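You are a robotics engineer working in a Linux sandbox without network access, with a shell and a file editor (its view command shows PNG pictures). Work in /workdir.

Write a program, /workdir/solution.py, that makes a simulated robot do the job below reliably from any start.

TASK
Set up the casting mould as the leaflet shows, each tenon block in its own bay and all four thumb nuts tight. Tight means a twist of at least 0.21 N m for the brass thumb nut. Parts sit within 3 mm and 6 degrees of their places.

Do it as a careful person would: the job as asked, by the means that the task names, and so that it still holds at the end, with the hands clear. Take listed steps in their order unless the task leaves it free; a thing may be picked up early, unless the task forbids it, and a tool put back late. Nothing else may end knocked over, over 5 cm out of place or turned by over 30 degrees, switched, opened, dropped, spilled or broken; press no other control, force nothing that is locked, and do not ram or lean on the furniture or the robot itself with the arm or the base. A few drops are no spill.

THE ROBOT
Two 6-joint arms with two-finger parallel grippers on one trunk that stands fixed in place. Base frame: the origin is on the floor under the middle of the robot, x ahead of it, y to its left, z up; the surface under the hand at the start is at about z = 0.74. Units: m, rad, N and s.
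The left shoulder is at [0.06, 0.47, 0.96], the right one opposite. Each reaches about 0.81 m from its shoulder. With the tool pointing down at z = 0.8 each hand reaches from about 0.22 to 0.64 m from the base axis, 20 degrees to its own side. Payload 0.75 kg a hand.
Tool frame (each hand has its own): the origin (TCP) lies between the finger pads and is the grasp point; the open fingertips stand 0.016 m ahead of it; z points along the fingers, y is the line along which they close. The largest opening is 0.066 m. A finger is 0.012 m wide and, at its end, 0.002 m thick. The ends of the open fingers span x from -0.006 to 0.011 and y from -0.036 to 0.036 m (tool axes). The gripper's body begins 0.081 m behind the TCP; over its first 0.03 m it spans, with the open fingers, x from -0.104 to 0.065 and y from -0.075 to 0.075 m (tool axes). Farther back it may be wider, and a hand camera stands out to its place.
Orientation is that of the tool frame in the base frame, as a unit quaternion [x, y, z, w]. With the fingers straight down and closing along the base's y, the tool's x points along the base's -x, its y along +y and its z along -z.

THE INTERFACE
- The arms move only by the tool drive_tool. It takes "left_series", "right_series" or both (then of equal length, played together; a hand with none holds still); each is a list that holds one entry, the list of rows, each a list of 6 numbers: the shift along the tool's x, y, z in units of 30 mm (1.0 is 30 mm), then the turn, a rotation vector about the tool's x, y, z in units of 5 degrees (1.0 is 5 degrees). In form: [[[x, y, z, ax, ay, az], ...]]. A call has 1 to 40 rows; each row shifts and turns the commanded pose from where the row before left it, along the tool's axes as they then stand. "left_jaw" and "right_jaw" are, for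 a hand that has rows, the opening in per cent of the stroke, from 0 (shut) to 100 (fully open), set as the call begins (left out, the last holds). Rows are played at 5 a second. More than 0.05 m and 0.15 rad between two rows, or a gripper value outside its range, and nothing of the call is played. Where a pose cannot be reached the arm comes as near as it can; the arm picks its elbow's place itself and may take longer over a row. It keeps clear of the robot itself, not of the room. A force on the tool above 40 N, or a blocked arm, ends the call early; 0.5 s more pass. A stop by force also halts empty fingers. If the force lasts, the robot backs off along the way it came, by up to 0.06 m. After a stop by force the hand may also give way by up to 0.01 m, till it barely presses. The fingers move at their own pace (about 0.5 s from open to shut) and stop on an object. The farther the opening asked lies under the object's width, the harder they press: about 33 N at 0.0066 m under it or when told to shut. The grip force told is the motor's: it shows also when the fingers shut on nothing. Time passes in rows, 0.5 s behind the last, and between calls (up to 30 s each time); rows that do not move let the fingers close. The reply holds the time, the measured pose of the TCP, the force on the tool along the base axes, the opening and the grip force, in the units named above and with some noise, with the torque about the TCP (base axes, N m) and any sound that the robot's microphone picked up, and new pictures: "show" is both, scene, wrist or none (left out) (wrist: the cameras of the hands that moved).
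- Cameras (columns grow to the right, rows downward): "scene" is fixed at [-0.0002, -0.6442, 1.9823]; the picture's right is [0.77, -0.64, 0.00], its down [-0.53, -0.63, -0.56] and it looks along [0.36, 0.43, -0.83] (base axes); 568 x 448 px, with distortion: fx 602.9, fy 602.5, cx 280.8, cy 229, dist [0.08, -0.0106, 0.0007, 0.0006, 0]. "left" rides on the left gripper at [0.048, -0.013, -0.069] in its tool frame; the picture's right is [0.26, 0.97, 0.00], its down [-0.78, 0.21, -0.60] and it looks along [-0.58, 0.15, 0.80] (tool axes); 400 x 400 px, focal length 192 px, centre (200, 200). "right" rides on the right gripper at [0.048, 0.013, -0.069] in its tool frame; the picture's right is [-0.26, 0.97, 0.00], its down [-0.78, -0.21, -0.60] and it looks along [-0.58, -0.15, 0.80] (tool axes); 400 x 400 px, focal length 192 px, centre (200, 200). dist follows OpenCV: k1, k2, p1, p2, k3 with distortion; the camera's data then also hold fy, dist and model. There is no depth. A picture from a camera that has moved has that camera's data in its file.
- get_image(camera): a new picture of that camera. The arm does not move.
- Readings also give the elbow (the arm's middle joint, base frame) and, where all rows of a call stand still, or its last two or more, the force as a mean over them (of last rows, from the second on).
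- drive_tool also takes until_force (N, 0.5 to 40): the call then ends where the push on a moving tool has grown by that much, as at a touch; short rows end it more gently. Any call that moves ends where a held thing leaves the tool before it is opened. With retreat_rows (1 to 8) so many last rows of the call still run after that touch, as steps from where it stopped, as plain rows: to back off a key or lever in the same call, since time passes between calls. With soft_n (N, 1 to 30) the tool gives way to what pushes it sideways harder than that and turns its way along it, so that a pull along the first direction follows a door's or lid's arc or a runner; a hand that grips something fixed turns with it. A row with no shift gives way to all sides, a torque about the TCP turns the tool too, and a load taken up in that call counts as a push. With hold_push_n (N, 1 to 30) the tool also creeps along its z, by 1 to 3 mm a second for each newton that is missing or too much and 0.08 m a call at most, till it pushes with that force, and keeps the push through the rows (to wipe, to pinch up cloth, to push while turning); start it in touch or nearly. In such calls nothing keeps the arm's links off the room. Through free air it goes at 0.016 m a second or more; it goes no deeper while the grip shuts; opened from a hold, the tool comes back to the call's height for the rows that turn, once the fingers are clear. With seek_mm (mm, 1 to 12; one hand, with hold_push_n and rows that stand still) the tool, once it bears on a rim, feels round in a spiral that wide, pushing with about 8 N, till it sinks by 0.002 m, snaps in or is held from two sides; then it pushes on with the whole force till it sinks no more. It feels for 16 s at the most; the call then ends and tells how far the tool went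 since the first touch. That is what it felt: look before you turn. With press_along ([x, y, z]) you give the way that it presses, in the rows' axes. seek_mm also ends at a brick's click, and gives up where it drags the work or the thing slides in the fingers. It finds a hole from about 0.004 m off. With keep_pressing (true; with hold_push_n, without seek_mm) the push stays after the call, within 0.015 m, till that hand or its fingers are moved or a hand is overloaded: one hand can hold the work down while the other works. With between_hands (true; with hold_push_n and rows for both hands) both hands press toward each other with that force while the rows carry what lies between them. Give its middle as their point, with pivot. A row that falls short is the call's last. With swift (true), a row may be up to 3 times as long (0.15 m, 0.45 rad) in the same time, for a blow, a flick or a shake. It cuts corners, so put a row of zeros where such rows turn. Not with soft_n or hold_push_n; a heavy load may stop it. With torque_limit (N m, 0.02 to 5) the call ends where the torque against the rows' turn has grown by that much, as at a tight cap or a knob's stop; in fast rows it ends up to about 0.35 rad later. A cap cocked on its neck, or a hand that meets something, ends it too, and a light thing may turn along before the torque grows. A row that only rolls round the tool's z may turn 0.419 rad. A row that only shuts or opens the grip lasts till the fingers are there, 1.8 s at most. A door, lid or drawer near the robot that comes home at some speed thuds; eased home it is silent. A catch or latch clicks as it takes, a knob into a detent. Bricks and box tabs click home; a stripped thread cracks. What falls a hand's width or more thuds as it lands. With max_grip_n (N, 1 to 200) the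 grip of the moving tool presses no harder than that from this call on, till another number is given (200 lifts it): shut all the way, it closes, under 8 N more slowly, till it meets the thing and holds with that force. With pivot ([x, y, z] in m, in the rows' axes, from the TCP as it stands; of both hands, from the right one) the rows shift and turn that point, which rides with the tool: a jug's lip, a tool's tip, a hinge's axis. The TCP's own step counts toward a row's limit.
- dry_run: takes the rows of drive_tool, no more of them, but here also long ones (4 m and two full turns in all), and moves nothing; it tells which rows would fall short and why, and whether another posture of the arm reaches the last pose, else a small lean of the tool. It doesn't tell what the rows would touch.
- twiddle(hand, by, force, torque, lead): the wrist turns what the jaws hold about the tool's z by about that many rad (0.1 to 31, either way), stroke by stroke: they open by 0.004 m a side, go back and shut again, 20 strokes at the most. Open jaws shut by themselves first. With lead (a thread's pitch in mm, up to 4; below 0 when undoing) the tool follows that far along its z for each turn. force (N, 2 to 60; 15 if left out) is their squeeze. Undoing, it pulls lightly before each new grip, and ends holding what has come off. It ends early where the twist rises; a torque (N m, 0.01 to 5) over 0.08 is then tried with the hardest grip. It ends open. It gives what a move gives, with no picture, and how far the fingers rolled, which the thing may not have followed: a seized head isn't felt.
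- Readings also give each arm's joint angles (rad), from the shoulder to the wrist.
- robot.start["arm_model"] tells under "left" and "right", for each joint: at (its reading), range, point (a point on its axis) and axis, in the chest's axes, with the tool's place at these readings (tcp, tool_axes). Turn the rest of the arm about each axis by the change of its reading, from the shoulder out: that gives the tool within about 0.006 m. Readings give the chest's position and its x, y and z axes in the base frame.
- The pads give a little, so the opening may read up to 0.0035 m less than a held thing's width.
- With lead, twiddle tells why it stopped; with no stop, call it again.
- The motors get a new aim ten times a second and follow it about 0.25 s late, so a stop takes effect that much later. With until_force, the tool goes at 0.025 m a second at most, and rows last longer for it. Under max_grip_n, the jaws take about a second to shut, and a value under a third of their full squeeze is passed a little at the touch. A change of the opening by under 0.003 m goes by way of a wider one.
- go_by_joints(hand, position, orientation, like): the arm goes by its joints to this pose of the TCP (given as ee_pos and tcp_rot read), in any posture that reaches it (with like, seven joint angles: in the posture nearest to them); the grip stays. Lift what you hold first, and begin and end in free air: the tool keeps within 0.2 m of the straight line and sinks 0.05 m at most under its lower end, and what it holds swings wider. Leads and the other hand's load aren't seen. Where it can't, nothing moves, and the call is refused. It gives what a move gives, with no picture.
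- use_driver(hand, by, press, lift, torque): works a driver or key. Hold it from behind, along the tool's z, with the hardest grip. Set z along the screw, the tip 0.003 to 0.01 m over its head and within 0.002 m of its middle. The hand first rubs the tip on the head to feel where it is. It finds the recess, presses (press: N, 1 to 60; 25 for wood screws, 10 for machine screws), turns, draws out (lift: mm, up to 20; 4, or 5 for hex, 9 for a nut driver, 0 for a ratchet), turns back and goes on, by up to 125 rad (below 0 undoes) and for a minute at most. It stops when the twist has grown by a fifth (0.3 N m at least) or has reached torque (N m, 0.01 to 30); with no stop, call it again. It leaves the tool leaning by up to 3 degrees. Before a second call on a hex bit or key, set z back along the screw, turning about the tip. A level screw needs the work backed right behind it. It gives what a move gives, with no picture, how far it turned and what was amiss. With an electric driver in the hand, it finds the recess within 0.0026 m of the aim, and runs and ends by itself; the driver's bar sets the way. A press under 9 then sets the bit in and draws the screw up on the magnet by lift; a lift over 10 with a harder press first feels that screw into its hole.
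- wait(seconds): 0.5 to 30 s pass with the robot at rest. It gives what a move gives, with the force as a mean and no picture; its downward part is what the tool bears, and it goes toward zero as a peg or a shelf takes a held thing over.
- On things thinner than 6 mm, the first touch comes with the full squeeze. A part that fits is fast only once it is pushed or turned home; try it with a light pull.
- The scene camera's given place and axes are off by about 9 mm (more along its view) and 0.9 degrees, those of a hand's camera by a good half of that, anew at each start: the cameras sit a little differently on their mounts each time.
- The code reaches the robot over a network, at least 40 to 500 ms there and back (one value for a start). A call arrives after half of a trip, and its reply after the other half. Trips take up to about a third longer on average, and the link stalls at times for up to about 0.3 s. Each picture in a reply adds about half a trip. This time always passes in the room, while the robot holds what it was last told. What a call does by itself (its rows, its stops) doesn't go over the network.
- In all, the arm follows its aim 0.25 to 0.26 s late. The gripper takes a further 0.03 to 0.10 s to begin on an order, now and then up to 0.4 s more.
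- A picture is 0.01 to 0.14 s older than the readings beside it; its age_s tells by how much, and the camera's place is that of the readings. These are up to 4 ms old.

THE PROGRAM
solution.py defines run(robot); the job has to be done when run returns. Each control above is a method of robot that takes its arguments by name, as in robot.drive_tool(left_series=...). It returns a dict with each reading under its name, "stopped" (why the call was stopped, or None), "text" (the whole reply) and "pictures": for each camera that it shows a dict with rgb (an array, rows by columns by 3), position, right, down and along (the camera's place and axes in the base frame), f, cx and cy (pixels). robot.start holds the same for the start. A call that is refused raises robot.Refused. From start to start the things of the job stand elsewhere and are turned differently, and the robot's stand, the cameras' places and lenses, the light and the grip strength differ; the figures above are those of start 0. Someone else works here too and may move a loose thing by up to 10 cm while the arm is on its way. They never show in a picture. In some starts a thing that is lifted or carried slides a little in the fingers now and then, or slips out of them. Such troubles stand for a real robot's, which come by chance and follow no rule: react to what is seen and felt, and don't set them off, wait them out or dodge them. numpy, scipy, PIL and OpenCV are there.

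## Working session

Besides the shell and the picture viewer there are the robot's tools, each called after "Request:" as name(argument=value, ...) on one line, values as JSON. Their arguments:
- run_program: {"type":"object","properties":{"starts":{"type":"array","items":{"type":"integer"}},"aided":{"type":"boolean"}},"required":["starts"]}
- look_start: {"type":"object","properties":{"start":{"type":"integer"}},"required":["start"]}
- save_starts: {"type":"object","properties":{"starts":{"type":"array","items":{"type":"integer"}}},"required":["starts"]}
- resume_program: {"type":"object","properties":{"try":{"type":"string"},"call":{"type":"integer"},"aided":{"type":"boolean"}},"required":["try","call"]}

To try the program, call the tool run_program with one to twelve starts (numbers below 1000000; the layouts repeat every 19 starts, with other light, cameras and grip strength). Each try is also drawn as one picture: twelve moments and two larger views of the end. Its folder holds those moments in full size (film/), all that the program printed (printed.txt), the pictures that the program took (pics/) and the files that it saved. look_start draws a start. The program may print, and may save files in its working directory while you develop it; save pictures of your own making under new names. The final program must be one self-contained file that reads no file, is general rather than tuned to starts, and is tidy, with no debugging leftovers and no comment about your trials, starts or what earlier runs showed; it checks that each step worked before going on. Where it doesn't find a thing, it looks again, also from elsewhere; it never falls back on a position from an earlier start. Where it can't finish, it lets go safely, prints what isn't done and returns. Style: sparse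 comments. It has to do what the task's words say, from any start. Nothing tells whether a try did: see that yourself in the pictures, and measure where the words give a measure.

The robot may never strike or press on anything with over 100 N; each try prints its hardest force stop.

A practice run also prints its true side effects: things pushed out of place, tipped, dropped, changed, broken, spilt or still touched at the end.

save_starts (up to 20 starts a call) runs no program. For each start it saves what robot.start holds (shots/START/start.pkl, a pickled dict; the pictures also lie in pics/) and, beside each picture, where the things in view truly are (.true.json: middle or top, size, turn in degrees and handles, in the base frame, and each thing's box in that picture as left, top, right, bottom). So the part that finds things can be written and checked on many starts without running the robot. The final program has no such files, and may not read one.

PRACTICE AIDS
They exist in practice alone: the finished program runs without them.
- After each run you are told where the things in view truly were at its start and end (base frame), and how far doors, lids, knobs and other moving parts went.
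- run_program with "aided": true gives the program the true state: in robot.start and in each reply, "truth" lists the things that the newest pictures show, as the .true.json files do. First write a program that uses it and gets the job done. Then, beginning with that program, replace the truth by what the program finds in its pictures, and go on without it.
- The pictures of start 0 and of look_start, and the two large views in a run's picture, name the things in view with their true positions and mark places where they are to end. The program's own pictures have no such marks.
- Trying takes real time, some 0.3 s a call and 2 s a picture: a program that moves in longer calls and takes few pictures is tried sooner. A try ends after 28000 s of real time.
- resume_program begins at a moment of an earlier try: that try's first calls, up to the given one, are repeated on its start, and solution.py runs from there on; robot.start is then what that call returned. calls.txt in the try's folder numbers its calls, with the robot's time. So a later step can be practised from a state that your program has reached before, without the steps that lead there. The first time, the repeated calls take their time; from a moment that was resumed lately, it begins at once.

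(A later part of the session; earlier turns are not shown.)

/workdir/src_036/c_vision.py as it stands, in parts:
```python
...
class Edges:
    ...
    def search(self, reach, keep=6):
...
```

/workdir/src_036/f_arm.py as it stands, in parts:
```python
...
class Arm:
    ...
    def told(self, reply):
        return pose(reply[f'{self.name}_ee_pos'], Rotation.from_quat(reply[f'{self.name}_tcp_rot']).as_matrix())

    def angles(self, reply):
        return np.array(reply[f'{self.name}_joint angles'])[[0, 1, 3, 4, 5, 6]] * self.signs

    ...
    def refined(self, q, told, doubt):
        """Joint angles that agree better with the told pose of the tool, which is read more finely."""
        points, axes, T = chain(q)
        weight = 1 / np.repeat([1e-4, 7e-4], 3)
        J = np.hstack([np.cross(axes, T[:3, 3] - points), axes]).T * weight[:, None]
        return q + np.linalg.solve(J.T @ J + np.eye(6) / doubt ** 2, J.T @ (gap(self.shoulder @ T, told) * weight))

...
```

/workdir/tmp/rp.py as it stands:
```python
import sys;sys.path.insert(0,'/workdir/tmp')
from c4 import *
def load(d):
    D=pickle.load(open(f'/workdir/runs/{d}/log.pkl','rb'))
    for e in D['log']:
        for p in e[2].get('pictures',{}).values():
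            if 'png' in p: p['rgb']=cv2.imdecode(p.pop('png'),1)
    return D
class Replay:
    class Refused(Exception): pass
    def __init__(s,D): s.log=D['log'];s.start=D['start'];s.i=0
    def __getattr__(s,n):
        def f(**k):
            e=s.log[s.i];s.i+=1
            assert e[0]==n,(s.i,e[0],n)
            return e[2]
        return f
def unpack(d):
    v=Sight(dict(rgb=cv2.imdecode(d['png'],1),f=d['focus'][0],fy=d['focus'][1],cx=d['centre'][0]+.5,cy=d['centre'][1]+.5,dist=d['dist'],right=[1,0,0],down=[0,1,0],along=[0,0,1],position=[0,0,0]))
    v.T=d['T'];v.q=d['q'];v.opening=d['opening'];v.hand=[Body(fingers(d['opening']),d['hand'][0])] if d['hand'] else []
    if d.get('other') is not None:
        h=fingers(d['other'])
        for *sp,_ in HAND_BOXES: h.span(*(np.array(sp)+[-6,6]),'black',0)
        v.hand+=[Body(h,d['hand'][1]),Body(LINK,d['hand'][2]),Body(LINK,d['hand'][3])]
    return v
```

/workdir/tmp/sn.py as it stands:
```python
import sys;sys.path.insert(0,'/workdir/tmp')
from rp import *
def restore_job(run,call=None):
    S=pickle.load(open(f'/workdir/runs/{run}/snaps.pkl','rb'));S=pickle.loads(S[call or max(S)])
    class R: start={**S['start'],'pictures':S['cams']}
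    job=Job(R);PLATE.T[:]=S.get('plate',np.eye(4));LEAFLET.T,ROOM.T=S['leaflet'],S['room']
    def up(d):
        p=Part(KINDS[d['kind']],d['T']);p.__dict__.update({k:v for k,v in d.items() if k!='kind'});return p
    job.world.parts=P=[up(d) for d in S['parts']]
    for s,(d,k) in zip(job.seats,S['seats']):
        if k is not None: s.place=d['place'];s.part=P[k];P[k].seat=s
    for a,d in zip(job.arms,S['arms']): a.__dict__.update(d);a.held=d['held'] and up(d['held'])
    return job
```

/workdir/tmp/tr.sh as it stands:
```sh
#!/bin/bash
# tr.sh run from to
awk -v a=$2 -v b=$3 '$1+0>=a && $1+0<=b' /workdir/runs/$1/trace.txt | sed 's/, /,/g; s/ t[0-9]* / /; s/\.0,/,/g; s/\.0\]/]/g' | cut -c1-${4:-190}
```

View /workdir/runs/036_start74/film.png

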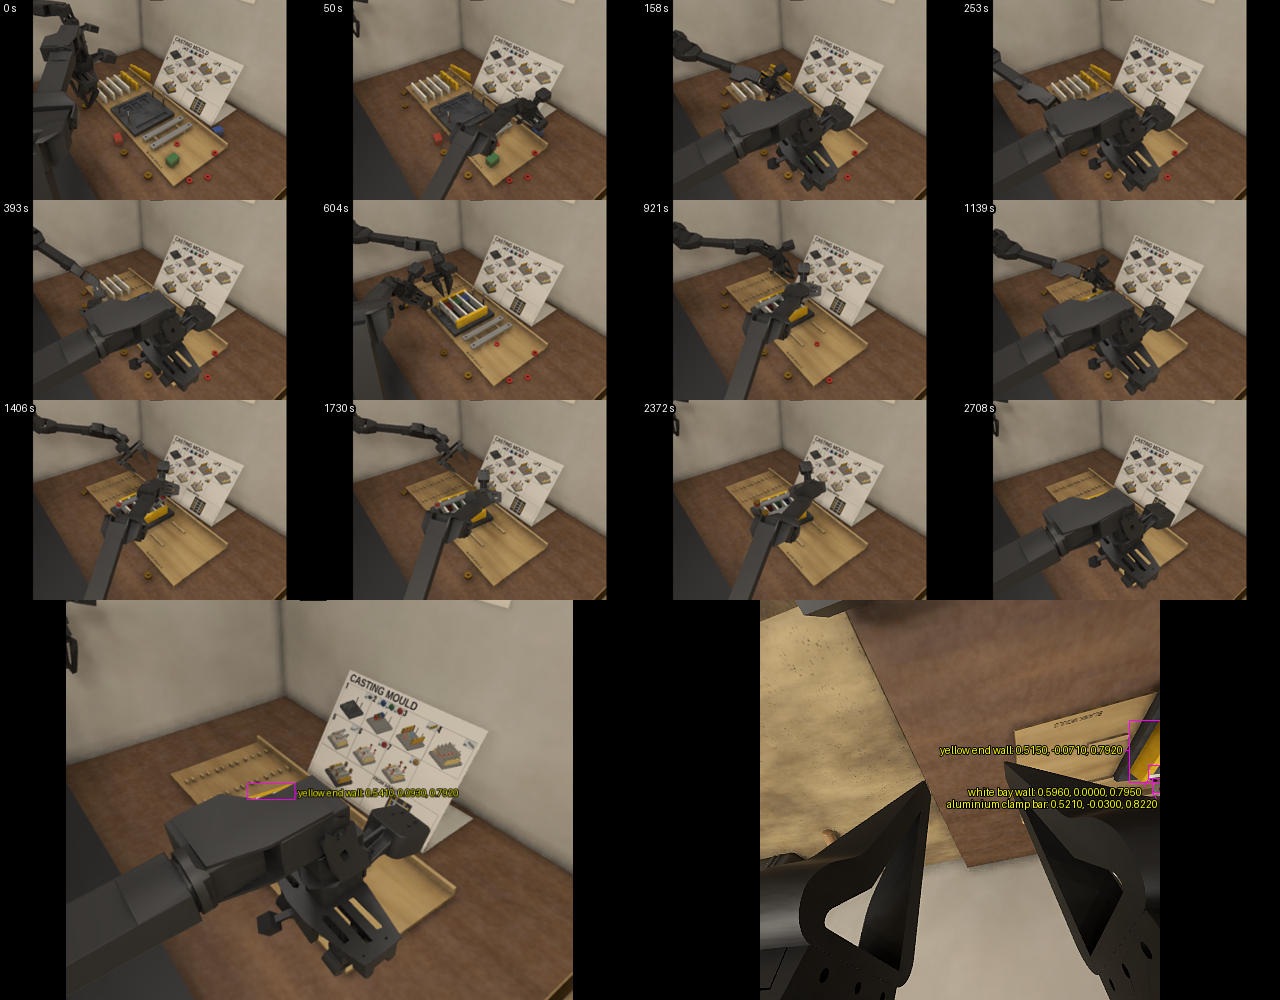

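```bash
cd /workdir; cat tmp/tw2.py; n=$(grep "SNAP tighten" runs/036_start70/trace.txt | head -1 | cut -d' ' -f1); tmp/tr.sh 036_start70 $n 2000 150 | grep -v " land" | sed 's/ Mz[^ ]*//; s/ cam \[[^]]*\] dr \[[^]]*\]//; s/ look#[0-9]*//' | awk '/ pl /{pl=$0;sub(/^[0-9]+ /,"",pl);next} /turn/{t=$0;if($4==42)print t;next} /gap/{sub(/^[0-9]+ +/,"");print t,"|",$0,pl;t="";next}{print}' | cut -c1-190
```

```text
import pickle,sys,re
import numpy as np
for run in sys.argv[1:]:
    print('=====',run)
    L=pickle.load(open(f'/workdir/runs/{run}/log.pkl','rb'))['log'];cur=None
    def state(n,seat):
        T=L[n-1][2].get('truth') or []
        bars=[t for t in T if 'bar' in t['name']];ends=[t for t in T if 'end wall' in t['name'] or 'bay wall' in t['name']]
        if not bars: return None
        ya=np.mean([(t['yaw']+180)%180-90 for t in bars]);c=np.mean([t['centre'] for t in bars],0)
        a=np.radians(ya);R=np.array([[np.cos(a),-np.sin(a)],[np.sin(a),np.cos(a)]])
        nuts=[t for t in T if 'nut' in t['name']]
        if len(bars)==2: p=c[:2]+R@np.array(seat)/1e3
        else: p=c[:2]+R@np.array([seat[0],0])/1e3
        nuts=[t for t in nuts if np.linalg.norm(np.array(t['centre'][:2])-p)<.02]
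        return ya,(nuts[0]['yaw']-ya if nuts else np.nan),(np.array(nuts[0]['centre']) if nuts else p)
    def out():
        if not cur or not cur['T']: return
        S=cur['S'];d=lambda a,b:(a-b+180)%360-180
        print(cur['n'],'g%.0f'%np.median(cur['g']),'idle',cur['I'],' '.join('%.0f(%s/%s)'%(100*(t-np.mean(cur['I'])),*(('%.0f'%d(a[1],b[1])).replace('nan','?') if a and b else '?','%.0f'%(a[0]-b[0]) if a and b else '?')) for t,a,b in zip(cur['T'],S,S[1:]+[None])))
    for l in open(f'/workdir/runs/{run}/trace.txt'):
        n=int(l.split()[0]) if l[0].isdigit() else 0
        if 'SNAP' in l:
            out();cur=dict(n=re.search(r'\((.*)\)',l)[1],T=[],I=[],S=[],g=[]) if 'tighten' in l else None
            if cur: seat=eval(cur['n'])
        elif cur is None: continue
        elif ' NUT ' in l and 'arc' in l: cur['n']+=l.strip().split('NUT')[1]
        elif '  gap' in l and cur['I']: cur['S'].append(state(n,seat))
        elif '  turn' in l:
            m=re.search(r'turn \d+ (\d+) tw(\S+) .* w(\S+) g(\d+)',l)
            if m[1]=='0': cur['T'].append(float(m[2]));cur['g'].append(float(m[4]))
            else: cur['I'].append(float(m[2]))
    out()
918 SNAP tighten thumb nut at (96,42) mm on the plate
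918 NUT L /36 arc120
 | gap 0.9 [0.3,-0.2]  pl [-1.3,2.9,0.9]
925   turn 5 42 tw-0.07 F[17,-10,-5] w41.7 g0 end [2.7,4.7,-4.9] back [0.4,-0.5,-0.1]
927   turn 5 42 tw-0.07 F[16,-10,-4] w41.7 g0 end [-0.1,0.7,-2.6] back [0.2,0.3,-0.6]
927   straddled veer [1.8,3.7,-3.1] idle -0.07
927   turn 5 42 tw-0.07 F[16,-10,-4] w41.7 g0 end [-0.1,0.7,-2.6] back [0.2,0.3,-0.6] | gap 0.87 [0.1,-0]  pl [-1.2,3.5,0.9]
930   turn 5 0 tw-0.06 F[17,-11,-4] w28.6 g22 end [0.4,-0,-0.5] back [-0.4,-1,-0.2] | gap 0.72 [0.1,-0.1]  pl [-1.1,3.3,1.1]
933   turn 5 0 tw-0.01 F[14,-8,-5] w29.0 g21 end [0.3,-0.2,0.5] back [0,0.2,0.2] | gap 0.63 [0.1,-0.1]  pl [-1.1,3.4,1]
936   turn 5 0 tw-0.02 F[16,-10,-4] w29.3 g21 end [0.8,-0.1,0.6] back [0.1,-0.5,-0.4] | gap 0.49 [0,-0.1]  pl [-1,3.6,1.1]
939   turn 5 0 tw-0.04 F[18,-11,-5] w28.5 g20 end [0.5,-0.3,0.2] back [0.2,-0,0.3] | gap 0.43 [0,-0]  pl [-1,3.5,1.1]
942   turn 5 0 tw-0.02 F[16,-10,-4] w28.6 g20 end [0.6,-0.1,0.4] back [-0.2,-0.2,0.6] | gap 0.23 [0.1,-0]  pl [-0.9,3.7,1.1]
945   turn 5 0 tw0.02 F[14,-10,-4] w28.6 g21 end [-0.2,-0,0.5] back [0.3,0.1,-0.7] | gap 0.14 [0,-0]  pl [-0.9,3.7,1.2]
948   turn 5 0 tw0.22 F[18,-12,-5] w28.7 g20 end [0.8,-0.1,0.2] back [-0.5,0.1,-0] | gap 0.33 [0.1,0.1]  pl [-1,3,1.6]
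951   turn 5 0 tw0.22 F[16,-11,-4] w28.7 g21 end [0.2,0.5,-0] back [0.1,-0.2,0.4] | gap 0.34 [-0,0.1]  pl [-0.9,3.2,1.6]
953 NUT twist 0.29 [2,1,1,1]
953 SNAP tighten thumb nut at (96,-42) mm on the plate
953 NUT L /40 arc75
 | gap 0.49 [0.3,-0.1]  pl [-1.1,3.4,1.5]
960   turn 5 42 tw-0.06 F[18,-15,-5] w42.7 g0 end [3.1,3.9,-3.9] back [-0.2,-1,1.6]
962   turn 5 42 tw-0.07 F[18,-15,-5] w42.7 g0 end [0.7,1.1,-2.6] back [0.5,-0.9,1.5]
962   straddled veer [2.6,3.5,-2.4] idle -0.06
962   turn 5 42 tw-0.07 F[18,-15,-5] w42.7 g0 end [0.7,1.1,-2.6] back [0.5,-0.9,1.5] | gap 0.42 [0.2,-0.3]  pl [-0.9,3.8,1.4]
965   turn 5 0 tw-0.01 F[19,-15,-4] w29.1 g21 end [0.7,-0.3,1.6] back [-1.2,-0.5,0.5] | gap 0.27 [0.2,-0.2]  pl [-0.8,4,1.3]
968   turn 5 0 tw0.07 F[10,-8,-2] w29.2 g21 end [-0.1,0.1,0.8] back [0,0.4,0.3] | gap 0.14 [0.2,-0.3]  pl [-0.8,3.8,1.3]
971   turn 5 0 tw0.03 F[15,-13,-3] w28.6 g21 end [0.9,-0.1,0.1] back [-0.2,-0.5,0.6] | gap 0.07 [0.2,-0.2]  pl [-0.6,4.1,1.4]
974   turn 5 0 tw-0.05 F[17,-12,-3] w28.9 g21 end [0.7,-0.6,0.3] back [1.1,-0.1,-0.4] | gap 0.09 [0.2,-0.3]  pl [-0.6,4.1,1.3]
977   turn 5 0 tw-0.02 F[17,-13,-3] w28.8 g21 end [0.1,0.2,0.1] back [0.1,0.1,-0.4] | gap 0.03 [0.2,-0.2]  pl [-0.5,4.2,1.4]
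980   turn 5 0 tw0.00 F[17,-14,-3] w29.0 g21 end [0.6,0.3,0.3] back [-0.1,0.8,0.3] | gap 0.03 [0.2,-0.3]  pl [-0.6,4.5,1.5]
983   turn 5 0 tw0.03 F[15,-13,-3] w28.9 g21 end [0.6,0.3,-0.1] back [1,-0.1,-0.8] | gap 0.05 [0.2,-0.3]  pl [-0.6,4.7,1.6]
986   turn 5 0 tw-0.06 F[17,-14,-4] w28.9 g20 end [0.1,0.2,-0.7] back [0.5,-0.1,0.1] | gap 0.07 [0.2,-0.3]  pl [-0.6,4.8,1.7]
989   turn 5 0 tw-0.01 F[17,-13,-3] w29.0 g21 end [0.4,-0,-0.5] back [0.4,0.6,-0] | gap 0.09 [0.2,-0.3]  pl [-0.6,5.1,1.7]
992   turn 5 0 tw-0.03 F[18,-14,-3] w29.3 g21 end [0.3,0.4,-0.5] back [0.5,0.2,0.2] | gap 0.05 [0.2,-0.3]  pl [-0.6,5.6,1.8]
995   turn 5 0 tw0.01 F[18,-14,-3] w29.1 g21 end [-0.3,0.2,-0.4] back [0,-0.3,-0.1] | gap 0.04 [0.2,-0.3]  pl [-0.5,5.4,1.8]
998   turn 5 0 tw-0.02 F[18,-14,-4] w28.6 g21 end [0.1,0.1,-0.3] back [0.1,-0.1,0] | gap 0.09 [0.2,-0.3]  pl [-0.6,5.6,1.9]
1001   turn 5 0 tw-0.05 F[19,-15,-4] w29.0 g21 end [0.5,-0.4,0.1] back [-0.6,0.4,0.6] | gap 0.07 [0.2,-0.3]  pl [-0.6,5.6,1.9]
1004   turn 5 0 tw0.04 F[18,-14,-4] w29.1 g21 end [1.5,-0.4,0.4] back [-0.2,-0.3,-0.3] | gap 0.06 [0.2,-0.3]  pl [-0.5,6,2]
1006 NUT twist 0.14 [2,2,1,1]
1006 SNAP tighten thumb nut at (-96,42) mm on the plate
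1006 NUT L /0 arc180
 | gap -0.13 [0.3,0.1]  pl [-0.4,5,2.4]
1013   turn 5 42 tw0.08 F[-2,3,2] w41.9 g0 end [-0.6,0,-3.3] back [-1.2,2.3,-1.5]
1015   turn 5 42 tw0.09 F[-10,10,0] w41.9 g0 end [1.4,-1,3.5] back [-0.8,0.6,-0.1]
1015   straddled veer [0.6,-0.7,2.2] idle 0.08
1015   turn 5 42 tw0.09 F[-10,10,0] w41.9 g0 end [1.4,-1,3.5] back [-0.8,0.6,-0.1] | gap 0.37 [0.3,0.1]  pl [0.2,4.8,2.3]
1018   turn 5 0 tw0.04 F[-3,3,7] w29.1 g21 end [-0.4,0.8,-1.5] back [0.4,-0.3,0.6] | gap 0.5 [0.3,-0.1]  pl [0,5.3,2.2]
1021   turn 5 0 tw0.02 F[-2,1,10] w29.0 g21 end [0.5,-1,0.1] back [0.5,0.5,0.7] | gap 0.31 [0.3,-0.1]  pl [0.1,5.2,2.2]
1024   turn 5 0 tw0.04 F[-6,7,9] w28.5 g21 end [0.1,-0.2,0.6] back [0.1,-0.6,0.1] | gap 0.33 [0.3,-0.1]  pl [-0.1,5.5,2]
1027   turn 5 0 tw0.02 F[1,-1,8] w28.4 g21 end [0.2,-0.7,-0.3] back [1.2,0.1,1.7] | gap 0.21 [0.2,-0.1]  pl [-0.1,5.3,2.1]
1030   turn 5 0 tw0.09 F[-4,4,7] w28.7 g21 end [0.8,-1,0.4] back [0.1,-1.1,0.4] | gap 0.0 [0.4,-0.1]  pl [-0.1,5.6,2]
1033   turn 5 0 tw0.17 F[-3,4,9] w28.7 g21 end [-0.2,-0.7,-0.3] back [0,0.9,0.1] | gap -0.0 [0.2,-0]  pl [-0.2,5.3,2.1]
1036   turn 5 0 tw0.09 F[3,-3,11] w28.4 g21 end [0.1,0.3,-0.3] back [-0.3,-0.4,0.7] | gap -0.2 [0.4,-0]  pl [-0.4,5.7,1.9]
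1039   turn 5 0 tw0.10 F[0,0,10] w28.6 g20 end [-0.1,-0.1,-0.5] back [-0.7,0.9,-0.1] | gap -0.26 [0.4,-0.1]  pl [-0.4,5.6,1.9]
1042   turn 5 0 tw0.15 F[-3,2,8] w28.6 g21 end [0.4,-0,-0.9] back [-0.3,-0.5,0.2] | gap -0.37 [0.4,-0.1]  pl [-0.6,6.1,1.7]
1045   turn 5 0 tw0.30 F[-3,3,6] w28.6 g22 end [0.2,-0.9,-0.8] back [-0.3,1.4,-0.6] | gap -0.35 [0.3,-0]  pl [-0.6,6.1,1.7]
1048   turn 5 0 tw0.23 F[2,-2,9] w28.4 g20 end [-0,0.3,-1.1] back [-0.7,0.3,0.3] | gap -0.48 [0.3,-0]  pl [-0.9,6.4,1.6]
1051   turn 5 0 tw0.16 F[3,-3,7] w29.3 g21 end [0.4,-0.9,-1.3] back [0.4,0.2,0.3] | gap -0.6 [0.3,-0]  pl [-0.9,6.3,1.5]
1054   turn 5 0 tw0.16 F[-3,3,5] w29.2 g21 end [0.1,-0.3,-2.1] back [-0.3,-0.9,0.3] | gap -0.58 [0.3,-0.1]  pl [-0.9,6.5,1.5]
1057   turn 5 0 tw0.29 F[-9,8,4] w29.1 g21 end [-0.9,0.4,-2.8] back [0.4,0.5,-0.6] | gap -0.66 [0.3,-0]  pl [-1,6.4,1.5]
1060   turn 5 0 tw0.16 F[4,-3,7] w29.1 g21 end [0.3,0,-1.8] back [-0.6,0.5,-0.3] | gap -0.66 [0.4,-0]  pl [-1.1,6.6,1.3]
1063   turn 5 0 tw0.25 F[-3,2,6] w29.4 g21 end [0.3,-0.1,-2.2] back [1,0,-0.4] | gap -0.65 [0.3,-0]  pl [-1.2,7,1.3]
1066   turn 5 0 tw0.20 F[-2,3,5] w29.3 g21 end [-0.7,0.2,-3.1] back [-0.9,0.4,-0.1] | gap -0.65 [0.4,-0.1]  pl [-1.3,6.9,1.2]
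1069   turn 5 0 tw0.27 F[-3,1,5] w29.3 g21 end [0.6,-0.4,-1.6] back [0.1,0.7,-0.4] | gap -0.59 [0.3,-0]  pl [-1.4,7.1,1.1]
1071 NUT twist 0.22 [1,2,2,1]
1071 SNAP tighten thumb nut at (96,42) mm on the plate
1071 NUT L /32 arc120
 | gap 0.19 [0.3,-0.1]  pl [-2.4,7.8,1]
1078   turn 5 42 tw-0.06 F[18,-10,-5] w42.5 g0 end [2.6,2.8,-3.1] back [0.7,-1.8,1.3]
1080   turn 5 42 tw-0.05 F[17,-11,-5] w42.5 g0 end [0.9,1.3,-2.3] back [0.6,-1.1,0.9]
1080   straddled veer [2.4,2.8,-1.6] idle -0.06
1080   turn 5 42 tw-0.05 F[17,-11,-5] w42.5 g0 end [0.9,1.3,-2.3] back [0.6,-1.1,0.9] | gap 0.32 [0.2,-0]  pl [-2.6,7.7,1]
1083   turn 5 0 tw0.22 F[16,-11,-3] w28.8 g21 end [0.8,-0.2,0.2] back [0.6,-1,0] | gap 0.37 [0.2,0.1]  pl [-2.6,7.9,1]
1086   turn 5 0 tw0.18 F[17,-11,-3] w28.5 g21 end [0.7,-0.2,0.4] back [0.7,-0.3,0.5] | gap 0.37 [0.2,-0]  pl [-2.5,7.4,1]
1089   turn 5 0 tw0.21 F[17,-10,-4] w28.5 g21 end [0.4,0.4,-0.2] back [0.2,0.1,-0.1] | gap 0.42 [0.2,0.1]  pl [-2.6,7.8,1]
1092   turn 5 0 tw0.24 F[17,-11,-3] w28.6 g21 end [0.7,-0.1,-0.8] back [0.4,-0.6,0.6] | gap 0.4 [0.2,0]  pl [-2.5,7.9,1]
1095   turn 5 0 tw0.21 F[16,-11,-3] w28.7 g21 end [0.4,0.1,-0.2] back [0.5,-0.9,-0.4] | gap 0.41 [0.2,0]  pl [-2.5,7.9,1.1]
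1098   turn 5 0 tw0.24 F[17,-12,-4] w28.5 g20 end [-0.5,0.7,-0.7] back [0.2,-0.2,0.3] | gap 0.35 [0.2,0]  pl [-2.4,7.8,1]
1100 NUT twist 0.30 [2,2,2,1]
1100 SNAP tighten thumb nut at (-96,-42) mm on the plate
1100 NUT L /0 arc180
 | gap -0.19 [0.4,-0.3]  pl [-1.9,7.6,1.1]
1106   turn 5 42 tw0.01 F[-4,4,2] w42.7 g0 end [-0.8,-0.8,-5] back [-1.6,0.6,-4.1]
1108   turn 5 42 tw0.09 F[-4,6,-4] w42.7 g0 end [1.7,0.2,4.6] back [0.1,0.5,-1]
1108   straddled veer [0.7,-0.5,1.8] idle 0.05
1108   turn 5 42 tw0.09 F[-4,6,-4] w42.7 g0 end [1.7,0.2,4.6] back [0.1,0.5,-1] | gap 0.26 [0.4,-0.2]  pl [-1.2,7.5,1.1]
1111   turn 5 0 tw0.11 F[-8,10,2] w28.6 g21 end [-1.1,1.1,-1.5] back [-0.9,0.4,0.6] | gap 0.2 [0.3,-0.3]  pl [-1.6,7.6,0.8]
1114   turn 5 0 tw0.10 F[-5,8,0] w28.6 g21 end [0.2,-0.2,0] back [-0.8,-0.3,2.8] | gap 0.33 [0.3,-0.2]  pl [-1.6,8.1,0.8]
1117   turn 5 0 tw0.09 F[4,-4,5] w28.6 g21 end [0.7,-1.2,1.8] back [1,0.2,1.5] | gap 0.09 [0.3,-0.3]  pl [-1.7,8.2,0.9]
1120   turn 5 0 tw0.12 F[-2,4,6] w28.5 g21 end [-0.1,-0.6,1.7] back [1,0.8,1.6] | gap 0.07 [0.3,-0.3]  pl [-2.1,8.4,0.6]
1123   turn 5 0 tw0.14 F[-4,6,3] w28.4 g20 end [1,-1.1,1.7] back [0.4,-0.6,2.8] | gap -0.17 [0.3,-0.3]  pl [-2,8.8,0.5]
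1126   turn 5 0 tw0.14 F[1,-1,6] w28.5 g21 end [0.7,-1.3,2.8] back [0.2,0.4,-0.5] | gap -0.13 [0.3,-0.3]  pl [-1.9,8.9,0.5]
1129   turn 5 0 tw0.15 F[-3,3,4] w28.5 g21 end [-0.5,0.3,-0.8] back [0.8,0.1,1.3] | gap -0.32 [0.3,-0.4]  pl [-2.2,8.9,0.3]
1132   turn 5 0 tw0.26 F[-10,11,1] w28.5 g21 end [0.1,-0.2,-0.3] back [-0.5,0.9,0.9] | gap -0.41 [0.4,-0.3]  pl [-2.3,9.1,0.2]
1135   turn 5 0 tw0.22 F[-8,10,3] w28.5 g21 end [-0.4,0.5,-0.5] back [0.1,0.4,0.3] | gap -0.52 [0.3,-0.3]  pl [-2.4,9.3,0.2]
1138   turn 5 0 tw0.26 F[-8,9,3] w28.5 g21 end [0.1,-0.6,-0.1] back [0.1,0.2,1.3] | gap -0.6 [0.3,-0.4]  pl [-2.4,9.7,0.1]
1141   turn 5 0 tw0.23 F[2,-3,8] w28.7 g21 end [0.3,-1.1,0.6] back [0.1,-0.1,0] | gap -0.72 [0.4,-0.3]  pl [-2.5,9.5,0]
1144   turn 5 0 tw0.29 F[2,-2,5] w28.5 g21 end [0.4,-0.4,-0.3] back [-0.3,-0.5,1.1] | gap -0.8 [0.3,-0.3]  pl [-2.5,10.1,0]
1147   turn 5 0 tw0.20 F[-4,4,4] w29.2 g21 end [0.3,-1.1,0] back [0.2,-0.2,0.8] | gap -0.96 [0.3,-0.3]  pl [-2.6,9.8,-0]
1150   turn 5 0 tw0.25 F[-6,8,4] w29.1 g21 end [0.3,-0.8,-1.8] back [-0.4,1.3,-3.8] | gap -1.03 [0.4,-0.3]  pl [-2.6,9.9,-0.1]
1153   turn 5 0 tw0.25 F[-1,2,2] w29.5 g21 end [-0.3,-0.1,-4.2] back [0,-0.2,0.1] | gap -0.95 [0.4,-0.3]  pl [-2.8,10.3,-0.3]
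1156   turn 5 0 tw0.20 F[0,-1,4] w29.2 g21 end [0.1,-0.8,-1.9] back [-0.6,0.4,-0.7] | gap -0.98 [0.4,-0.3]  pl [-2.7,10.5,-0.3]
1159   turn 5 0 tw0.27 F[-10,10,1] w29.2 g21 end [0.2,-0.8,-1.3] back [0.5,1.3,-0.7] | gap -0.96 [0.3,-0.3]  pl [-2.8,10.6,-0.4]
1162   turn 5 0 tw0.28 F[-3,3,2] w29.2 g20 end [0.4,-0.9,-1.9] back [-0.2,-0.2,0.2] | gap -0.96 [0.4,-0.3]  pl [-3.1,11,-0.6]
1165   turn 5 0 tw0.28 F[-10,12,-1] w29.3 g21 end [-0,-0.5,-2.1] back [0.6,0.4,0.3] | gap -0.98 [0.3,-0.4]  pl [-3.1,10.8,-0.7]
1167 NUT twist 0.23 [2,1,2,2]
1167 SNAP tighten thumb nut at (96,-42) mm on the plate
1167 NUT L /44 arc90
 | gap 0.17 [0.3,-0]  pl [-4.1,10.8,-0.6]
1174   turn 5 42 tw-0.06 F[17,-13,-5] w42.4 g0 end [2.5,3.3,-1.3] back [0.5,-1.2,3.7]
1176   turn 5 42 tw-0.04 F[17,-13,-5] w42.4 g0 end [1.3,1.5,-3.5] back [0.9,-0.3,2.3]
1176   straddled veer [2.6,3.4,-1.2] idle -0.05
1176   turn 5 42 tw-0.04 F[17,-13,-5] w42.4 g0 end [1.3,1.5,-3.5] back [0.9,-0.3,2.3] | gap 0.24 [0.2,-0.2]  pl [-3.7,12,-1.2]
1179   turn 5 0 tw0.03 F[16,-12,-3] w29.1 g20 end [0.7,-0.3,1.5] back [-1,-1.4,1.5] | gap 0.26 [0.2,-0.2]  pl [-3.7,11.9,-1.2]
1182   turn 5 0 tw-0.01 F[17,-13,-4] w29.0 g20 end [0.7,-0.2,0.8] back [-0.5,-0.1,0.3] | gap 0.3 [0.1,-0.2]  pl [-3.6,11.9,-1.2]
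1185   turn 5 0 tw0.03 F[16,-12,-4] w29.2 g21 end [1.1,-0.3,0.1] back [-0.4,-0.5,0.6] | gap 0.25 [0.2,-0.2]  pl [-3.4,12.3,-1.2]
1188   turn 5 0 tw0.04 F[15,-13,-4] w29.3 g21 end [0.8,-0.4,-0.1] back [-0.5,0.2,0.4] | gap 0.32 [0.1,-0.2]  pl [-3.4,12.1,-1.2]
1191   turn 5 0 tw0.04 F[15,-12,-3] w29.2 g21 end [0.7,0.3,-0.4] back [-0.2,-0.3,0.5] | gap 0.35 [0.2,-0.3]  pl [-3.7,12.3,-1]
1194   turn 5 0 tw0.06 F[11,-10,-3] w29.1 g21 end [0.6,-0.5,0.2] back [-0.5,0.3,0.7] | gap 0.34 [0.2,-0.2]  pl [-3.5,12.3,-1.1]
1197   turn 5 0 tw0.07 F[9,-8,-4] w29.2 g21 end [0.9,0.2,-0.1] back [-0.2,-0,0.2] | gap 0.31 [0.2,-0.2]  pl [-3.6,12.3,-1]
1200   turn 5 0 tw0.04 F[14,-10,-3] w29.3 g21 end [1,0.2,-0.3] back [-0.4,-0.3,0.5] | gap 0.35 [0.2,-0.3]  pl [-3.7,12.4,-0.9]
1203   turn 5 0 tw0.06 F[10,-10,-4] w29.1 g21 end [0.8,-0.1,-0] back [0.4,0.7,0.1] | gap 0.33 [0.2,-0.2]  pl [-3.5,12.9,-1]
1206   turn 5 0 tw0.10 F[7,-7,-5] w29.0 g21 end [1.2,-0.1,-0.3] back [0.2,-0.2,0.8] | gap 0.35 [0.2,-0.3]  pl [-3.4,12.8,-0.9]
1209   turn 5 0 tw-0.02 F[17,-12,-3] w29.3 g21 end [1.2,-0.4,0.2] back [0.1,-0.6,-0.2] | gap 0.32 [0.2,-0.3]  pl [-3.5,12.7,-0.8]
1212   turn 5 0 tw0.03 F[16,-12,-4] w29.3 g20 end [0.7,-0.4,-0.7] back [0.2,0.4,0.3] | gap 0.33 [0.2,-0.3]  pl [-3.4,12.9,-0.8]
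1215   turn 5 0 tw0.02 F[17,-14,-5] w29.2 g21 end [1.2,0,-0] back [0,0.2,0.3] | gap 0.31 [0.2,-0.2]  pl [-3.4,13.1,-0.8]
1218   turn 5 0 tw-0.01 F[16,-13,-4] w29.2 g21 end [0.9,-0.1,0.2] back [0,0.6,0.1] | gap 0.34 [0.2,-0.2]  pl [-3.2,13.2,-0.8]
1220 NUT twist 0.14 [2,2,2,2]
1220 SNAP end
1222 PRINT The thumb nut at (96,42) mm on the plate is tight; 0.30 N m were read.
1222 PRINT The thumb nut at (96,-42) mm on the plate is tight; 0.14 N m were read.
1222 PRINT The thumb nut at (-96,42) mm on the plate is tight; 0.22 N m were read.
1222 PRINT The thumb nut at (-96,-42) mm on the plate is tight; 0.23 N m were read.
```

```bash
cd /workdir/tmp; python tw2.py 036_start{57,59,61,62,64,66,68,70,71,73,74} | sed 's/(?\/0)//g; s/(?\/?)//g; s/(?\/-0)//g' | cut -c1-230
```

```text
===== 036_start57
96, 42 L /44 arc90 g31 idle [0.06, -0.01] 2 -4 -2 1 28 30 27 26 26 22 24 24 15 15
96, -42 R /48 arc75 g31 idle [0.02, 0.0] 5(38/0) 3(37/0) -1(36/0) 2(38/0) 30(38/0) 5(10/0) 8(0/0) 7(0/0) -12(0/0) 3(1/0) 3(0/0) 0(0/0) 0(0/0)
-96, 42 L /0 arc180 g31 idle [0.03, 0.09] 0 3 9 12 13 17 29 20 16 16 17 17 13
-96, -42 R /4 arc180 g31 idle [0.02, -0.01] 6(35/0) 8(36/0) 8(38/0) 14(37/0) 18(33/0) 24(29/0) 28(29/0) 22(14/0)
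===== 036_start59
96, 42 L /28 arc135 g33 idle [-0.07, -0.11, -0.06] 7(38/0) 0(37/0) 5(37/0) 4(37/0) 2(38/0) 6(37/0) 13(38/-0) 14(37/0) 52(15/0)
96, -42 L /44 arc105 g33 idle [-0.13, -0.07] 5 4 7 5 5 7 8 51 51
-96, 42 L /0 arc180 g33 idle [-0.06, 0.04, -0.03] 9 9 7 13 15 21 28 30 37
-96, -42 L /0 arc180 g33 idle [0.12, 0.07] 8(?/1) 12 -2 16 2 8 8 20 20 19 26 38
===== 036_start61
96, 42 L /48 arc75 g25 idle [-0.04, -0.02] 4 6 8 29 6 13 11 11 5 4 8 10 8 8
96, -42 R /52 arc45 g25 idle [0.19, 0.13] 8(37/0) 4(33/0) 7(34/0) 11(38/0) 4(40/0) 2(37/0) 9(35/0) 9(38/0) 34(38/0) 12(12/0) 12(-0/0)
-96, 42 L /0 arc180 g25 idle [-0.0, -0.03] 10 6 18 15 18 18 22 28 28 36 40
-96, -42 R /24 arc150 g25 idle [0.01, -0.01] 0(37/0) -3(37/0) 2(38/0) 1(41/0) 5(36/0) 11(37/0) 11(36/0) 18(37/0) 33(34/0) 26(18/0)
===== 036_start62
96, 42 L /44 arc135 g33 idle [-0.05, 0.0] -0 4 2 8 12 40 34
96, -42 L /40 arc90 g33 idle [-0.02, 0.02] 1 8 4 7 25 9(?/-1) 10 15 16 16 21 16 21 21
-96, 42 L /0 arc180 g33 idle [0.04, 0.07] 6 6 2 9 18 26 29 12 0 6 8
96, 42 L /44 arc135 g33 idle [-0.03, 0.01] 30 33
-96, -42 L /0 arc180 g33 idle [0.04, -0.01, 0.07] 7(37/0) 5(37/1) 6(37/0) 18(37/0) 22(33/0) 19(29/0) 21(31/0) 27(29/0) 31(28/0) 31(30/0)
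96, -42 L /40 arc90 g33 idle [-0.0, -0.02] 24
===== 036_start64
96, 42 L /52 arc75 g33 idle [-0.04, -0.01] 2 -2 10 14 8 38 37
96, -42 R /52 arc45 g33 idle [0.13, 0.2] 2 -2 -2 2 -2 -8 -1 16 45 38
-96, 42 L /0 arc180 g33 idle [-0.01, 0.01] 12 15 7 12 19 19 28 26 30 33
-96, -42 R /24 arc150 g33 idle [-0.05, -0.03] 10(38/0) 11(37/0) 16(37/0) 17(37/0) 19(37/0) 27(37/0) 29(30/0) 35(16/0)
===== 036_start66
96, 42 L /52 arc60 g33 idle [0.1, 0.09, 0.08] 5 1 -0 2 5 14
96, -42 R /52 arc45 g33 idle [0.16, 0.2, -0.15, 0.14, 0.16, 0.14] 10 9 4 7 9 15 7 7 7(?/1) 28 45 48
-96, 42 L /4 arc180 g33 idle [-0.02, 0.01] 11 2 6 6 3 12 16 20 32 48
-96, -42 R /20 arc150 g33 idle [-0.06, -0.03] 10(37/0) 14(38/0) 12(31/0) 15(29/0) 20(30/0) 26(29/0) 26(29/0)
===== 036_start68
96, 42 L /48 arc60 g32 idle [0.11, 0.05] -1 10 2 4 26 47 37
96, -42 R /48 arc45 g32 idle [-0.02, 0.07, 0.07] 15(38/0) 7(38/0) 7(37/0) 15(31/1) 12(36/0) 13(37/0) 7(39/0) 12(36/0) 44(30/0)
-96, 42 L /0 arc180 g32 idle [0.03, -0.01] 5 12 16 20 21 24 33 20 16 20 14 17 18 24
-96, -42 R /16 arc150 g32 idle [-0.01, 0.01] 4 7 3 11 5 12 15 17 17 26 28
===== 036_start70
96, 42 L /36 arc120 g21 idle [-0.07, -0.07] 1(36/0) 6(36/0) 5(39/0) 3(38/0) 5(34/0) 9(32/-0) 29(22/0) 29(2/-0)
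96, -42 L /40 arc75 g21 idle [-0.06, -0.07] 6 14 10 2 4 6 10 1 6 4 8 4 2 11
-96, 42 L /0 arc180 g21 idle [0.08, 0.09] -4 -6 -4 -6 1 9 1 2 6 22 15 8 8 20 8 16 12 19
96, 42 L /32 arc120 g21 idle [-0.06, -0.05] 28(0/0) 24(0/0) 26(0/0) 30(0/0) 26(0/0) 30(0/0)
-96, -42 L /0 arc180 g21 idle [0.01, 0.09] 6 5 4 7 9 9 10 21 17 21 18 24 15 20 20 15 22 23 23
96, -42 L /44 arc90 g21 idle [-0.06, -0.04] 8 4 8 9 9 11 12 9 11 15 3 8 7 4
===== 036_start71
96, 42 L /48 arc60 g25 idle [0.04, 0.05] 4 3 6 4 4 15 40 18 10 6 16 12 6 6
96, -42 R /52 arc45 g25 idle [0.1, 0.14] 9 4 8 7 -1 7 5 20 8 13 9 23 14 15
-96, 42 L /4 arc180 g25 idle [-0.01, 0.01] 1 5 11 11 15 19 21 33 5 36
-96, -42 R /16 arc150 g25 idle [-0.02, 0.0] 11(33/0) 10(34/0) 12(37/0) 10(37/0) 11(37/0) 22(32/0) 17(29/0) 26(29/0) 17(13/0) 23(0/0) 20(0/0) 23(0/0)
96, -42 R /52 arc45 g25 idle [0.11, 0.11, 0.09] 19 14 19 21 17 20 22 18 17 24 21 16 22 18
===== 036_start73
96, 42 L /40 arc90 g22 idle [-0.05, -0.02] 4 6 8 10 18 20 20
96, -42 R /48 arc75 g22 idle [-0.01, -0.01] 5(33/0) 0(37/0) 2(39/0) -1(40/0) -1(34/0) -2(36/0) 3(38/0) 4(19/0) 1(2/0) 0(1/0) -3(2/0) 1(1/0) 11(0/0) 11(1/0)
-96, 42 L /0 arc180 g22 idle [0.04, -0.0] 18 17 20 26 30 35
-96, -42 R /4 arc180 g22 idle [-0.02, -0.04] 5 8 8 11 16 14 13 19 25 30 31
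===== 036_start74
96, 42 L /52 arc60 g26 idle [0.07, 0.08, 0.06] 7 5 1 4 13 11 6 23 30 27 37
96, -42 R /52 arc60 g26 idle [0.09, 0.1] 2(28/0) 5(31/0) 6(32/0) -2(30/0) 4(36/0) 6(39/0) 5(38/0) 6(33/0) 8(30/0) 5(30/0) 4(33/0) 4(32/0) 22(10/0)
-96, 42 L /0 arc180 g26 idle [-0.02, -0.04] 32(35/0) 35(36/0)
96, 42 L /52 arc60 g26 idle [0.08, 0.03] 38(0/0) 24(0/0) 42(0/0)
-96, -42 R /16 arc150 g26 idle [-0.07, -0.04] 4 4 12 5 5 5 5 11 12 26 34 29
96, -42 R /52 arc75 g26 idle [-0.03, -0.06] 36(34/0) 26(23/0) 15(8/0) 18(0/0) 16(1/0) 8(1/0) 6(1/0) 10(1/0)
```

```bash
cd /workdir/tmp; export OPENBLAS_NUM_THREADS=1; cat > tw3.py <<'E'
from sn import *
import re
run,name=sys.argv[1],sys.argv[2]
np.set_printoptions(precision=2,suppress=True,linewidth=220)
L=pickle.load(open(f'/workdir/runs/{run}/log.pkl','rb'))['log'];job=restore_job(run);on=False
for l in open(f'/workdir/runs/{run}/trace.txt'):
    if 'SNAP' in l: on='tighten' in l and '(%s)'%name in l;print(l.strip()) if on else 0
    if on and '  turn' in l:
        n=int(l.split()[0])-1;nm,k,r,_,A=L[n-1];a=0 if 'left_series' in k else 1;arm=job.arms[a];aim=L[n][4][a][0];s=arm.name
        q=arm.refined(arm.angles(r),arm.told(r),8e-4)
        print(n,re.search(r'tw\S+',l)[0],'M',r[s+'_torque'],'F',r[s+'_wrist_force'],'aim-q',((aim-q)*1e3).round(0),'w',r[s+'_grip_width'],r[s+'_grip_force'],'t%.1f'%(r['time']-[x[2]['time'] for x in L[:n-1] if 'time' in x[2]][-1]))
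print(q, np.array([ (np.array(x[4][a][0])) for x in L[n-1:n+1]]))
E
python tw3.py 036_start57 "96, -42"; python tw3.py 036_start73 "96, -42"
```

```text
912 t2089 SNAP tighten thumb nut at (96, -42) mm on the plate
919 tw0.02 M [-0.19, 0.27, 0.0] F [19.6, 14.7, -7.2] aim-q [ -1. -43.   3. -19. -15.  11.] w 0.0429 0.0 t2.3
921 tw0.00 M [-0.11, 0.2, -0.01] F [18.5, 14.2, -6.5] aim-q [  1. -42.  -4. -26.  -3.  16.] w 0.0429 0.1 t2.4
924 tw0.06 M [-0.12, 0.31, 0.05] F [17.2, 13.8, -6.4] aim-q [  1. -38.  -2. -15.  -7.   7.] w 0.0286 31.1 t2.9
927 tw0.04 M [-0.07, 0.24, 0.02] F [15.5, 11.3, -3.5] aim-q [  3. -39.   2. -23. -16.  19.] w 0.0288 31.1 t2.9
930 tw-0.00 M [-0.03, 0.45, -0.02] F [17.1, 12.2, -5.1] aim-q [  1. -40.   2.  -7. -10.  -0.] w 0.0285 30.8 t3.8
933 tw0.03 M [-0.04, 0.34, 0.02] F [19.9, 16.4, -7.4] aim-q [  1. -44.   9.  -9. -14.  -1.] w 0.0288 30.8 t3.2
936 tw0.31 M [0.06, 0.37, 0.3] F [17.1, 13.2, -4.2] aim-q [  2. -39.   4.  -9.  -9.  11.] w 0.0285 31.1 t3.3
939 tw0.06 M [-0.04, 0.29, 0.05] F [18.1, 14.6, -4.1] aim-q [  4. -41.   5. -33.  -9.  20.] w 0.0286 31.4 t3.0
942 tw0.09 M [0.05, 0.27, 0.08] F [14.9, 11.0, -4.8] aim-q [  3. -40.   2. -26. -10.  15.] w 0.0285 30.6 t2.9
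945 tw0.08 M [-0.03, 0.28, 0.07] F [15.0, 11.3, -4.9] aim-q [  2. -39.   2. -12. -13.   2.] w 0.0288 31.2 t3.8
948 tw-0.11 M [-0.07, 0.36, -0.12] F [19.7, 15.8, -6.0] aim-q [  2. -41.   5. -13. -12.   2.] w 0.0288 31.3 t3.0
951 tw0.04 M [0.01, 0.47, 0.03] F [15.7, 11.7, -3.8] aim-q [  3. -39.   2. -21. -10.   8.] w 0.0287 31.3 t3.6
954 tw0.04 M [-0.02, 0.35, 0.03] F [14.2, 10.9, -4.7] aim-q [  3. -38.  -0. -15. -12.   4.] w 0.0286 30.9 t2.9
957 tw0.01 M [-0.01, 0.34, -0.01] F [18.3, 13.3, -5.4] aim-q [  3. -37.  -4. -22.  -2.   9.] w 0.0289 30.0 t3.3
960 tw0.01 M [-0.04, 0.38, 0.0] F [15.3, 11.7, -4.7] aim-q [  2. -37.  -2. -12.  -8.   1.] w 0.0285 30.8 t3.5
[ 0.69  0.84  1.14  0.06  0.33 -0.01] [[ 0.53  1.02  0.77  0.84  0.87 -1.2 ]
 [ 0.69  0.81  1.14  0.05  0.32 -0.01]]
1044 t2231 SNAP tighten thumb nut at (96, -42) mm on the plate
1051 tw-0.01 M [-0.16, 0.21, -0.01] F [17.6, 15.8, -5.6] aim-q [ -4. -35. -18. -17.   1.   7.] w 0.042 0.0 t2.2
1053 tw-0.01 M [0.1, -0.21, -0.01] F [8.3, 7.1, -7.1] aim-q [ -6. -38. -12. -11.   2.   8.] w 0.042 0.2 t2.3
1056 tw0.04 M [-0.13, 0.37, 0.03] F [15.2, 12.1, -2.5] aim-q [ -1. -33.  -9. -24.  -3.  11.] w 0.0283 21.8 t2.5
1059 tw-0.01 M [-0.06, 0.29, -0.01] F [17.3, 14.5, -6.1] aim-q [ -2. -37.  -7. -20.  -3.   9.] w 0.0289 22.6 t2.5
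1062 tw0.01 M [0.01, 0.34, 0.01] F [15.9, 14.1, -5.3] aim-q [ -4. -35. -11. -17.  -2.   6.] w 0.0291 22.0 t2.7
1065 tw-0.02 M [-0.12, 0.32, -0.01] F [15.0, 13.8, -4.4] aim-q [ -2. -31. -11. -16.  -2.   2.] w 0.0286 21.9 t2.7
1068 tw-0.02 M [0.08, 0.29, -0.02] F [15.2, 13.1, -5.6] aim-q [ -1. -36.  -2. -12.  -9.  -4.] w 0.0287 21.5 t3.4
1071 tw-0.03 M [-0.13, 0.33, -0.03] F [14.4, 11.9, -3.3] aim-q [ -1. -35.  -5. -20. -11.   9.] w 0.0288 21.4 t2.5
1074 tw0.02 M [-0.08, 0.38, 0.01] F [12.7, 9.8, -1.4] aim-q [ -0. -33.  -9. -24.  -9.  16.] w 0.0293 22.2 t3.4
1077 tw0.03 M [-0.07, 0.32, 0.02] F [15.3, 11.8, -3.9] aim-q [ -0. -34.  -6. -20. -12.   4.] w 0.0288 22.1 t2.5
1080 tw-0.00 M [-0.07, 0.26, 0.0] F [16.5, 14.3, -4.3] aim-q [ -0. -31. -14. -15.   1.   7.] w 0.029 21.9 t3.3
1083 tw-0.01 M [0.01, 0.34, -0.01] F [19.9, 16.2, -5.6] aim-q [ -1. -44.  11. -10. -15.   2.] w 0.0291 21.6 t3.1
1086 tw-0.04 M [-0.04, 0.37, -0.04] F [16.2, 13.2, -5.3] aim-q [ -0. -36.  -3. -19. -12.  12.] w 0.029 22.4 t2.6
1089 tw-0.00 M [-0.18, 0.31, 0.0] F [15.8, 13.4, -4.3] aim-q [  0. -33.  -4. -21.  -7.  22.] w 0.029 22.2 t3.9
1092 tw0.10 M [-0.05, 0.31, 0.1] F [16.3, 13.6, -5.7] aim-q [  1. -37.  -5. -23. -10.  18.] w 0.0294 22.1 t2.9
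1095 tw0.10 M [-0.08, 0.31, 0.1] F [17.4, 14.5, -4.3] aim-q [ -0. -36.  -4. -24.  -4.  16.] w 0.0293 22.3 t2.5
[ 0.71  0.86  1.12  0.    0.33 -0.02] [[ 0.55  1.03  0.74  0.76  0.87 -1.19]
 [ 0.71  0.82  1.12 -0.02  0.32 -0.  ]]
```

```bash
cd /workdir/tmp; python tw2.py 030_start{33,35,37,39,41,42} 2>&1 | sed 's/(?\/0)//g; s/(?\/?)//g; s/(?\/-0)//g; s/idle \[[^]]*\]//' | cut -c1-200
```

```text
===== 030_start33
96, 42 L /48 arc60 g33  2 7 0 4 1 7 6 22 27(?/1) 4(?/2) 5 1
===== 030_start35
96, 42 L /48 arc90 g33  8 9 29 1 15 10 16 38 13(?/2) -2
96, 42 L /48 arc75 g32  39 40
-96, -42 L /8 arc165 g33  6(38/0) 2(38/0) -0(37/0) 4(38/0) 5(40/0) 6(36/0) -2(38/0) 2(38/0) -0(40/0) 0(35/0) 5(37/0) 8(38/0) 2(39/0) 8(36/0) 2(38/-0) 2(38/0) 32(36/1) 30
96, -42 R /40 arc90 g33  13 11 19 11 15 22 12 19 18 20 24 23 27 19 28 28 26 25
-96, 42 L /0 arc180 g33  9 5 11 6 14 16 15 20 27 25 30 38
96, 42 L /44 arc75 g33  44 48
-96, -42 L /0 arc180 g33  32(-0/0) 49
96, -42 R /48 arc105 g33  25 25 28 28 15 39 28 31 17 32 14 13 -2 -8
-96, 42 L /0 arc180 g32  32 36
===== 030_start37
96, 42 L /52 arc60 g25  12 8 5 2 5 2 8 4 26 10 55 14(?/2)
96, 42 L /52 arc45 g25  32 24 36 38
-96, -42 R /24 arc135 g25  3(38/0) 1(39/0) 7(37/0) 6(38/0) 5(39/0) 6(38/0) 6(39/0) 4(38/0) 31(38/0) 19(12/0) 15(0/0) 17(1/0) 15(0/0) 18(-0/0) 19(1/0) 15(0/0)
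96, -42 R /52 arc45 g25  6(36/0) 8(39/0) 11(35/0) 13(30/0) 17(30/0) 12(29/0) 20(30/0) 20(28/0) 26(30/0) 32(29/0) 42
-96, 42 L /8 arc180 g25  4 10 10 8 12 10 13 24 22 18 24 19 30 30
96, 42 L /56 arc45 g25  17(0/0) 17(0/0) 17(0/0) 9(0/0) 22(0/0) 30(0/2) 6
===== 030_start39
96, 42 L /40 arc90 g23  4 4 2 4 0 0 2 10 12 22 24 18 26 20
-96, -42 R /4 arc180 g23  10(39/0) 7(38/0) 6(38/0) 6(37/0) 4(38/0) 8(40/0) 7(35/0) 8(37/0) 5(38/0) 5(38/0) 10(37/0) 38(26/0) 6(6/0) 6(0/0) 12(1/0) 13(0/0) 13(0/0)
96, -42 R /48 arc75 g23  4(38/0) 10(32/0) -2(31/0) 10(29/0) 10(29/0) 20(30/0) 18(29/0) 16(30/0) 20(28/0) 22(29/0) 22(23/0) 14(10/0) 15(0/0) 12(7/2) 15(0/2)
96, -42 R /40 arc90 g23  18 14 22 18 20 18 22 22 24 22 22 24 20 26
-96, 42 L /0 arc180 g23  9 7 4 14 6 6 6 12 19 17 23 21 26 32 39
96, 42 L /44 arc90 g23  39 29 34 29
-96, -42 R /0 arc180 g23  26(0/0) 26(0/0) 22(0/0) 24(0/0) 20(0/0) 28(0/0) 18(0/0) 22(0/0)
96, -42 R /48 arc105 g22  12 16 18 16 15 18 15 12
-96, 42 L /0 arc180 g23  35 20 19 20 25 23 21 21
===== 030_start41
96, 42 L /40 arc90 g32  3(37/0) 4(38/-0) 4(37/0) 16(40/-0) 50(27/0) 52
-96, -42 R /0 arc180 g32  -2 6 10 2 8 8 4 6 15 12 70 60
96, -42 R /48 arc90 g32  14 12 10 10(?/1) 14 17 24 24 30 32
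-96, 42 L /0 arc180 g32  16 8 15 12 20 20 34 30
96, 42 L /40 arc90 g32  52(0/0) 54
-96, -42 R /0 arc180 g32  48 46
96, -42 R /44 arc90 g32  38 48
-96, 42 L /0 arc180 g32  34 43
===== 030_start42
96, 42 L /44 arc60 g33  7 34 7 9 11 15 14 20 15 15 19 20 22 24
-96, -42 R /32 arc150 g33  0(38/0) 1(37/0) 3(38/0) 1(40/-0) 8(36/0) 55(23/0) 27(1/0) 49(1/0) 46
96, -42 R /56 arc45 g33  13(40/0) 8(36/0) 16(30/0) 8(31/0) 19(33/0) 19(37/0) 29(37/0) 25(38/0) 30(32/0) 32
-96, 42 L /0 arc180 g33  12 8 12 16 16 8 22 22 34 29
96, 42 L /48 arc60 g33  13 20 19 24 20 15 22 22
-96, -42 R /32 arc150 g33  40(0/0) 40
96, -42 R /52 arc45 g33  32(28/0) 36
-96, 42 L /0 arc180 g33  36 29 32 40
```

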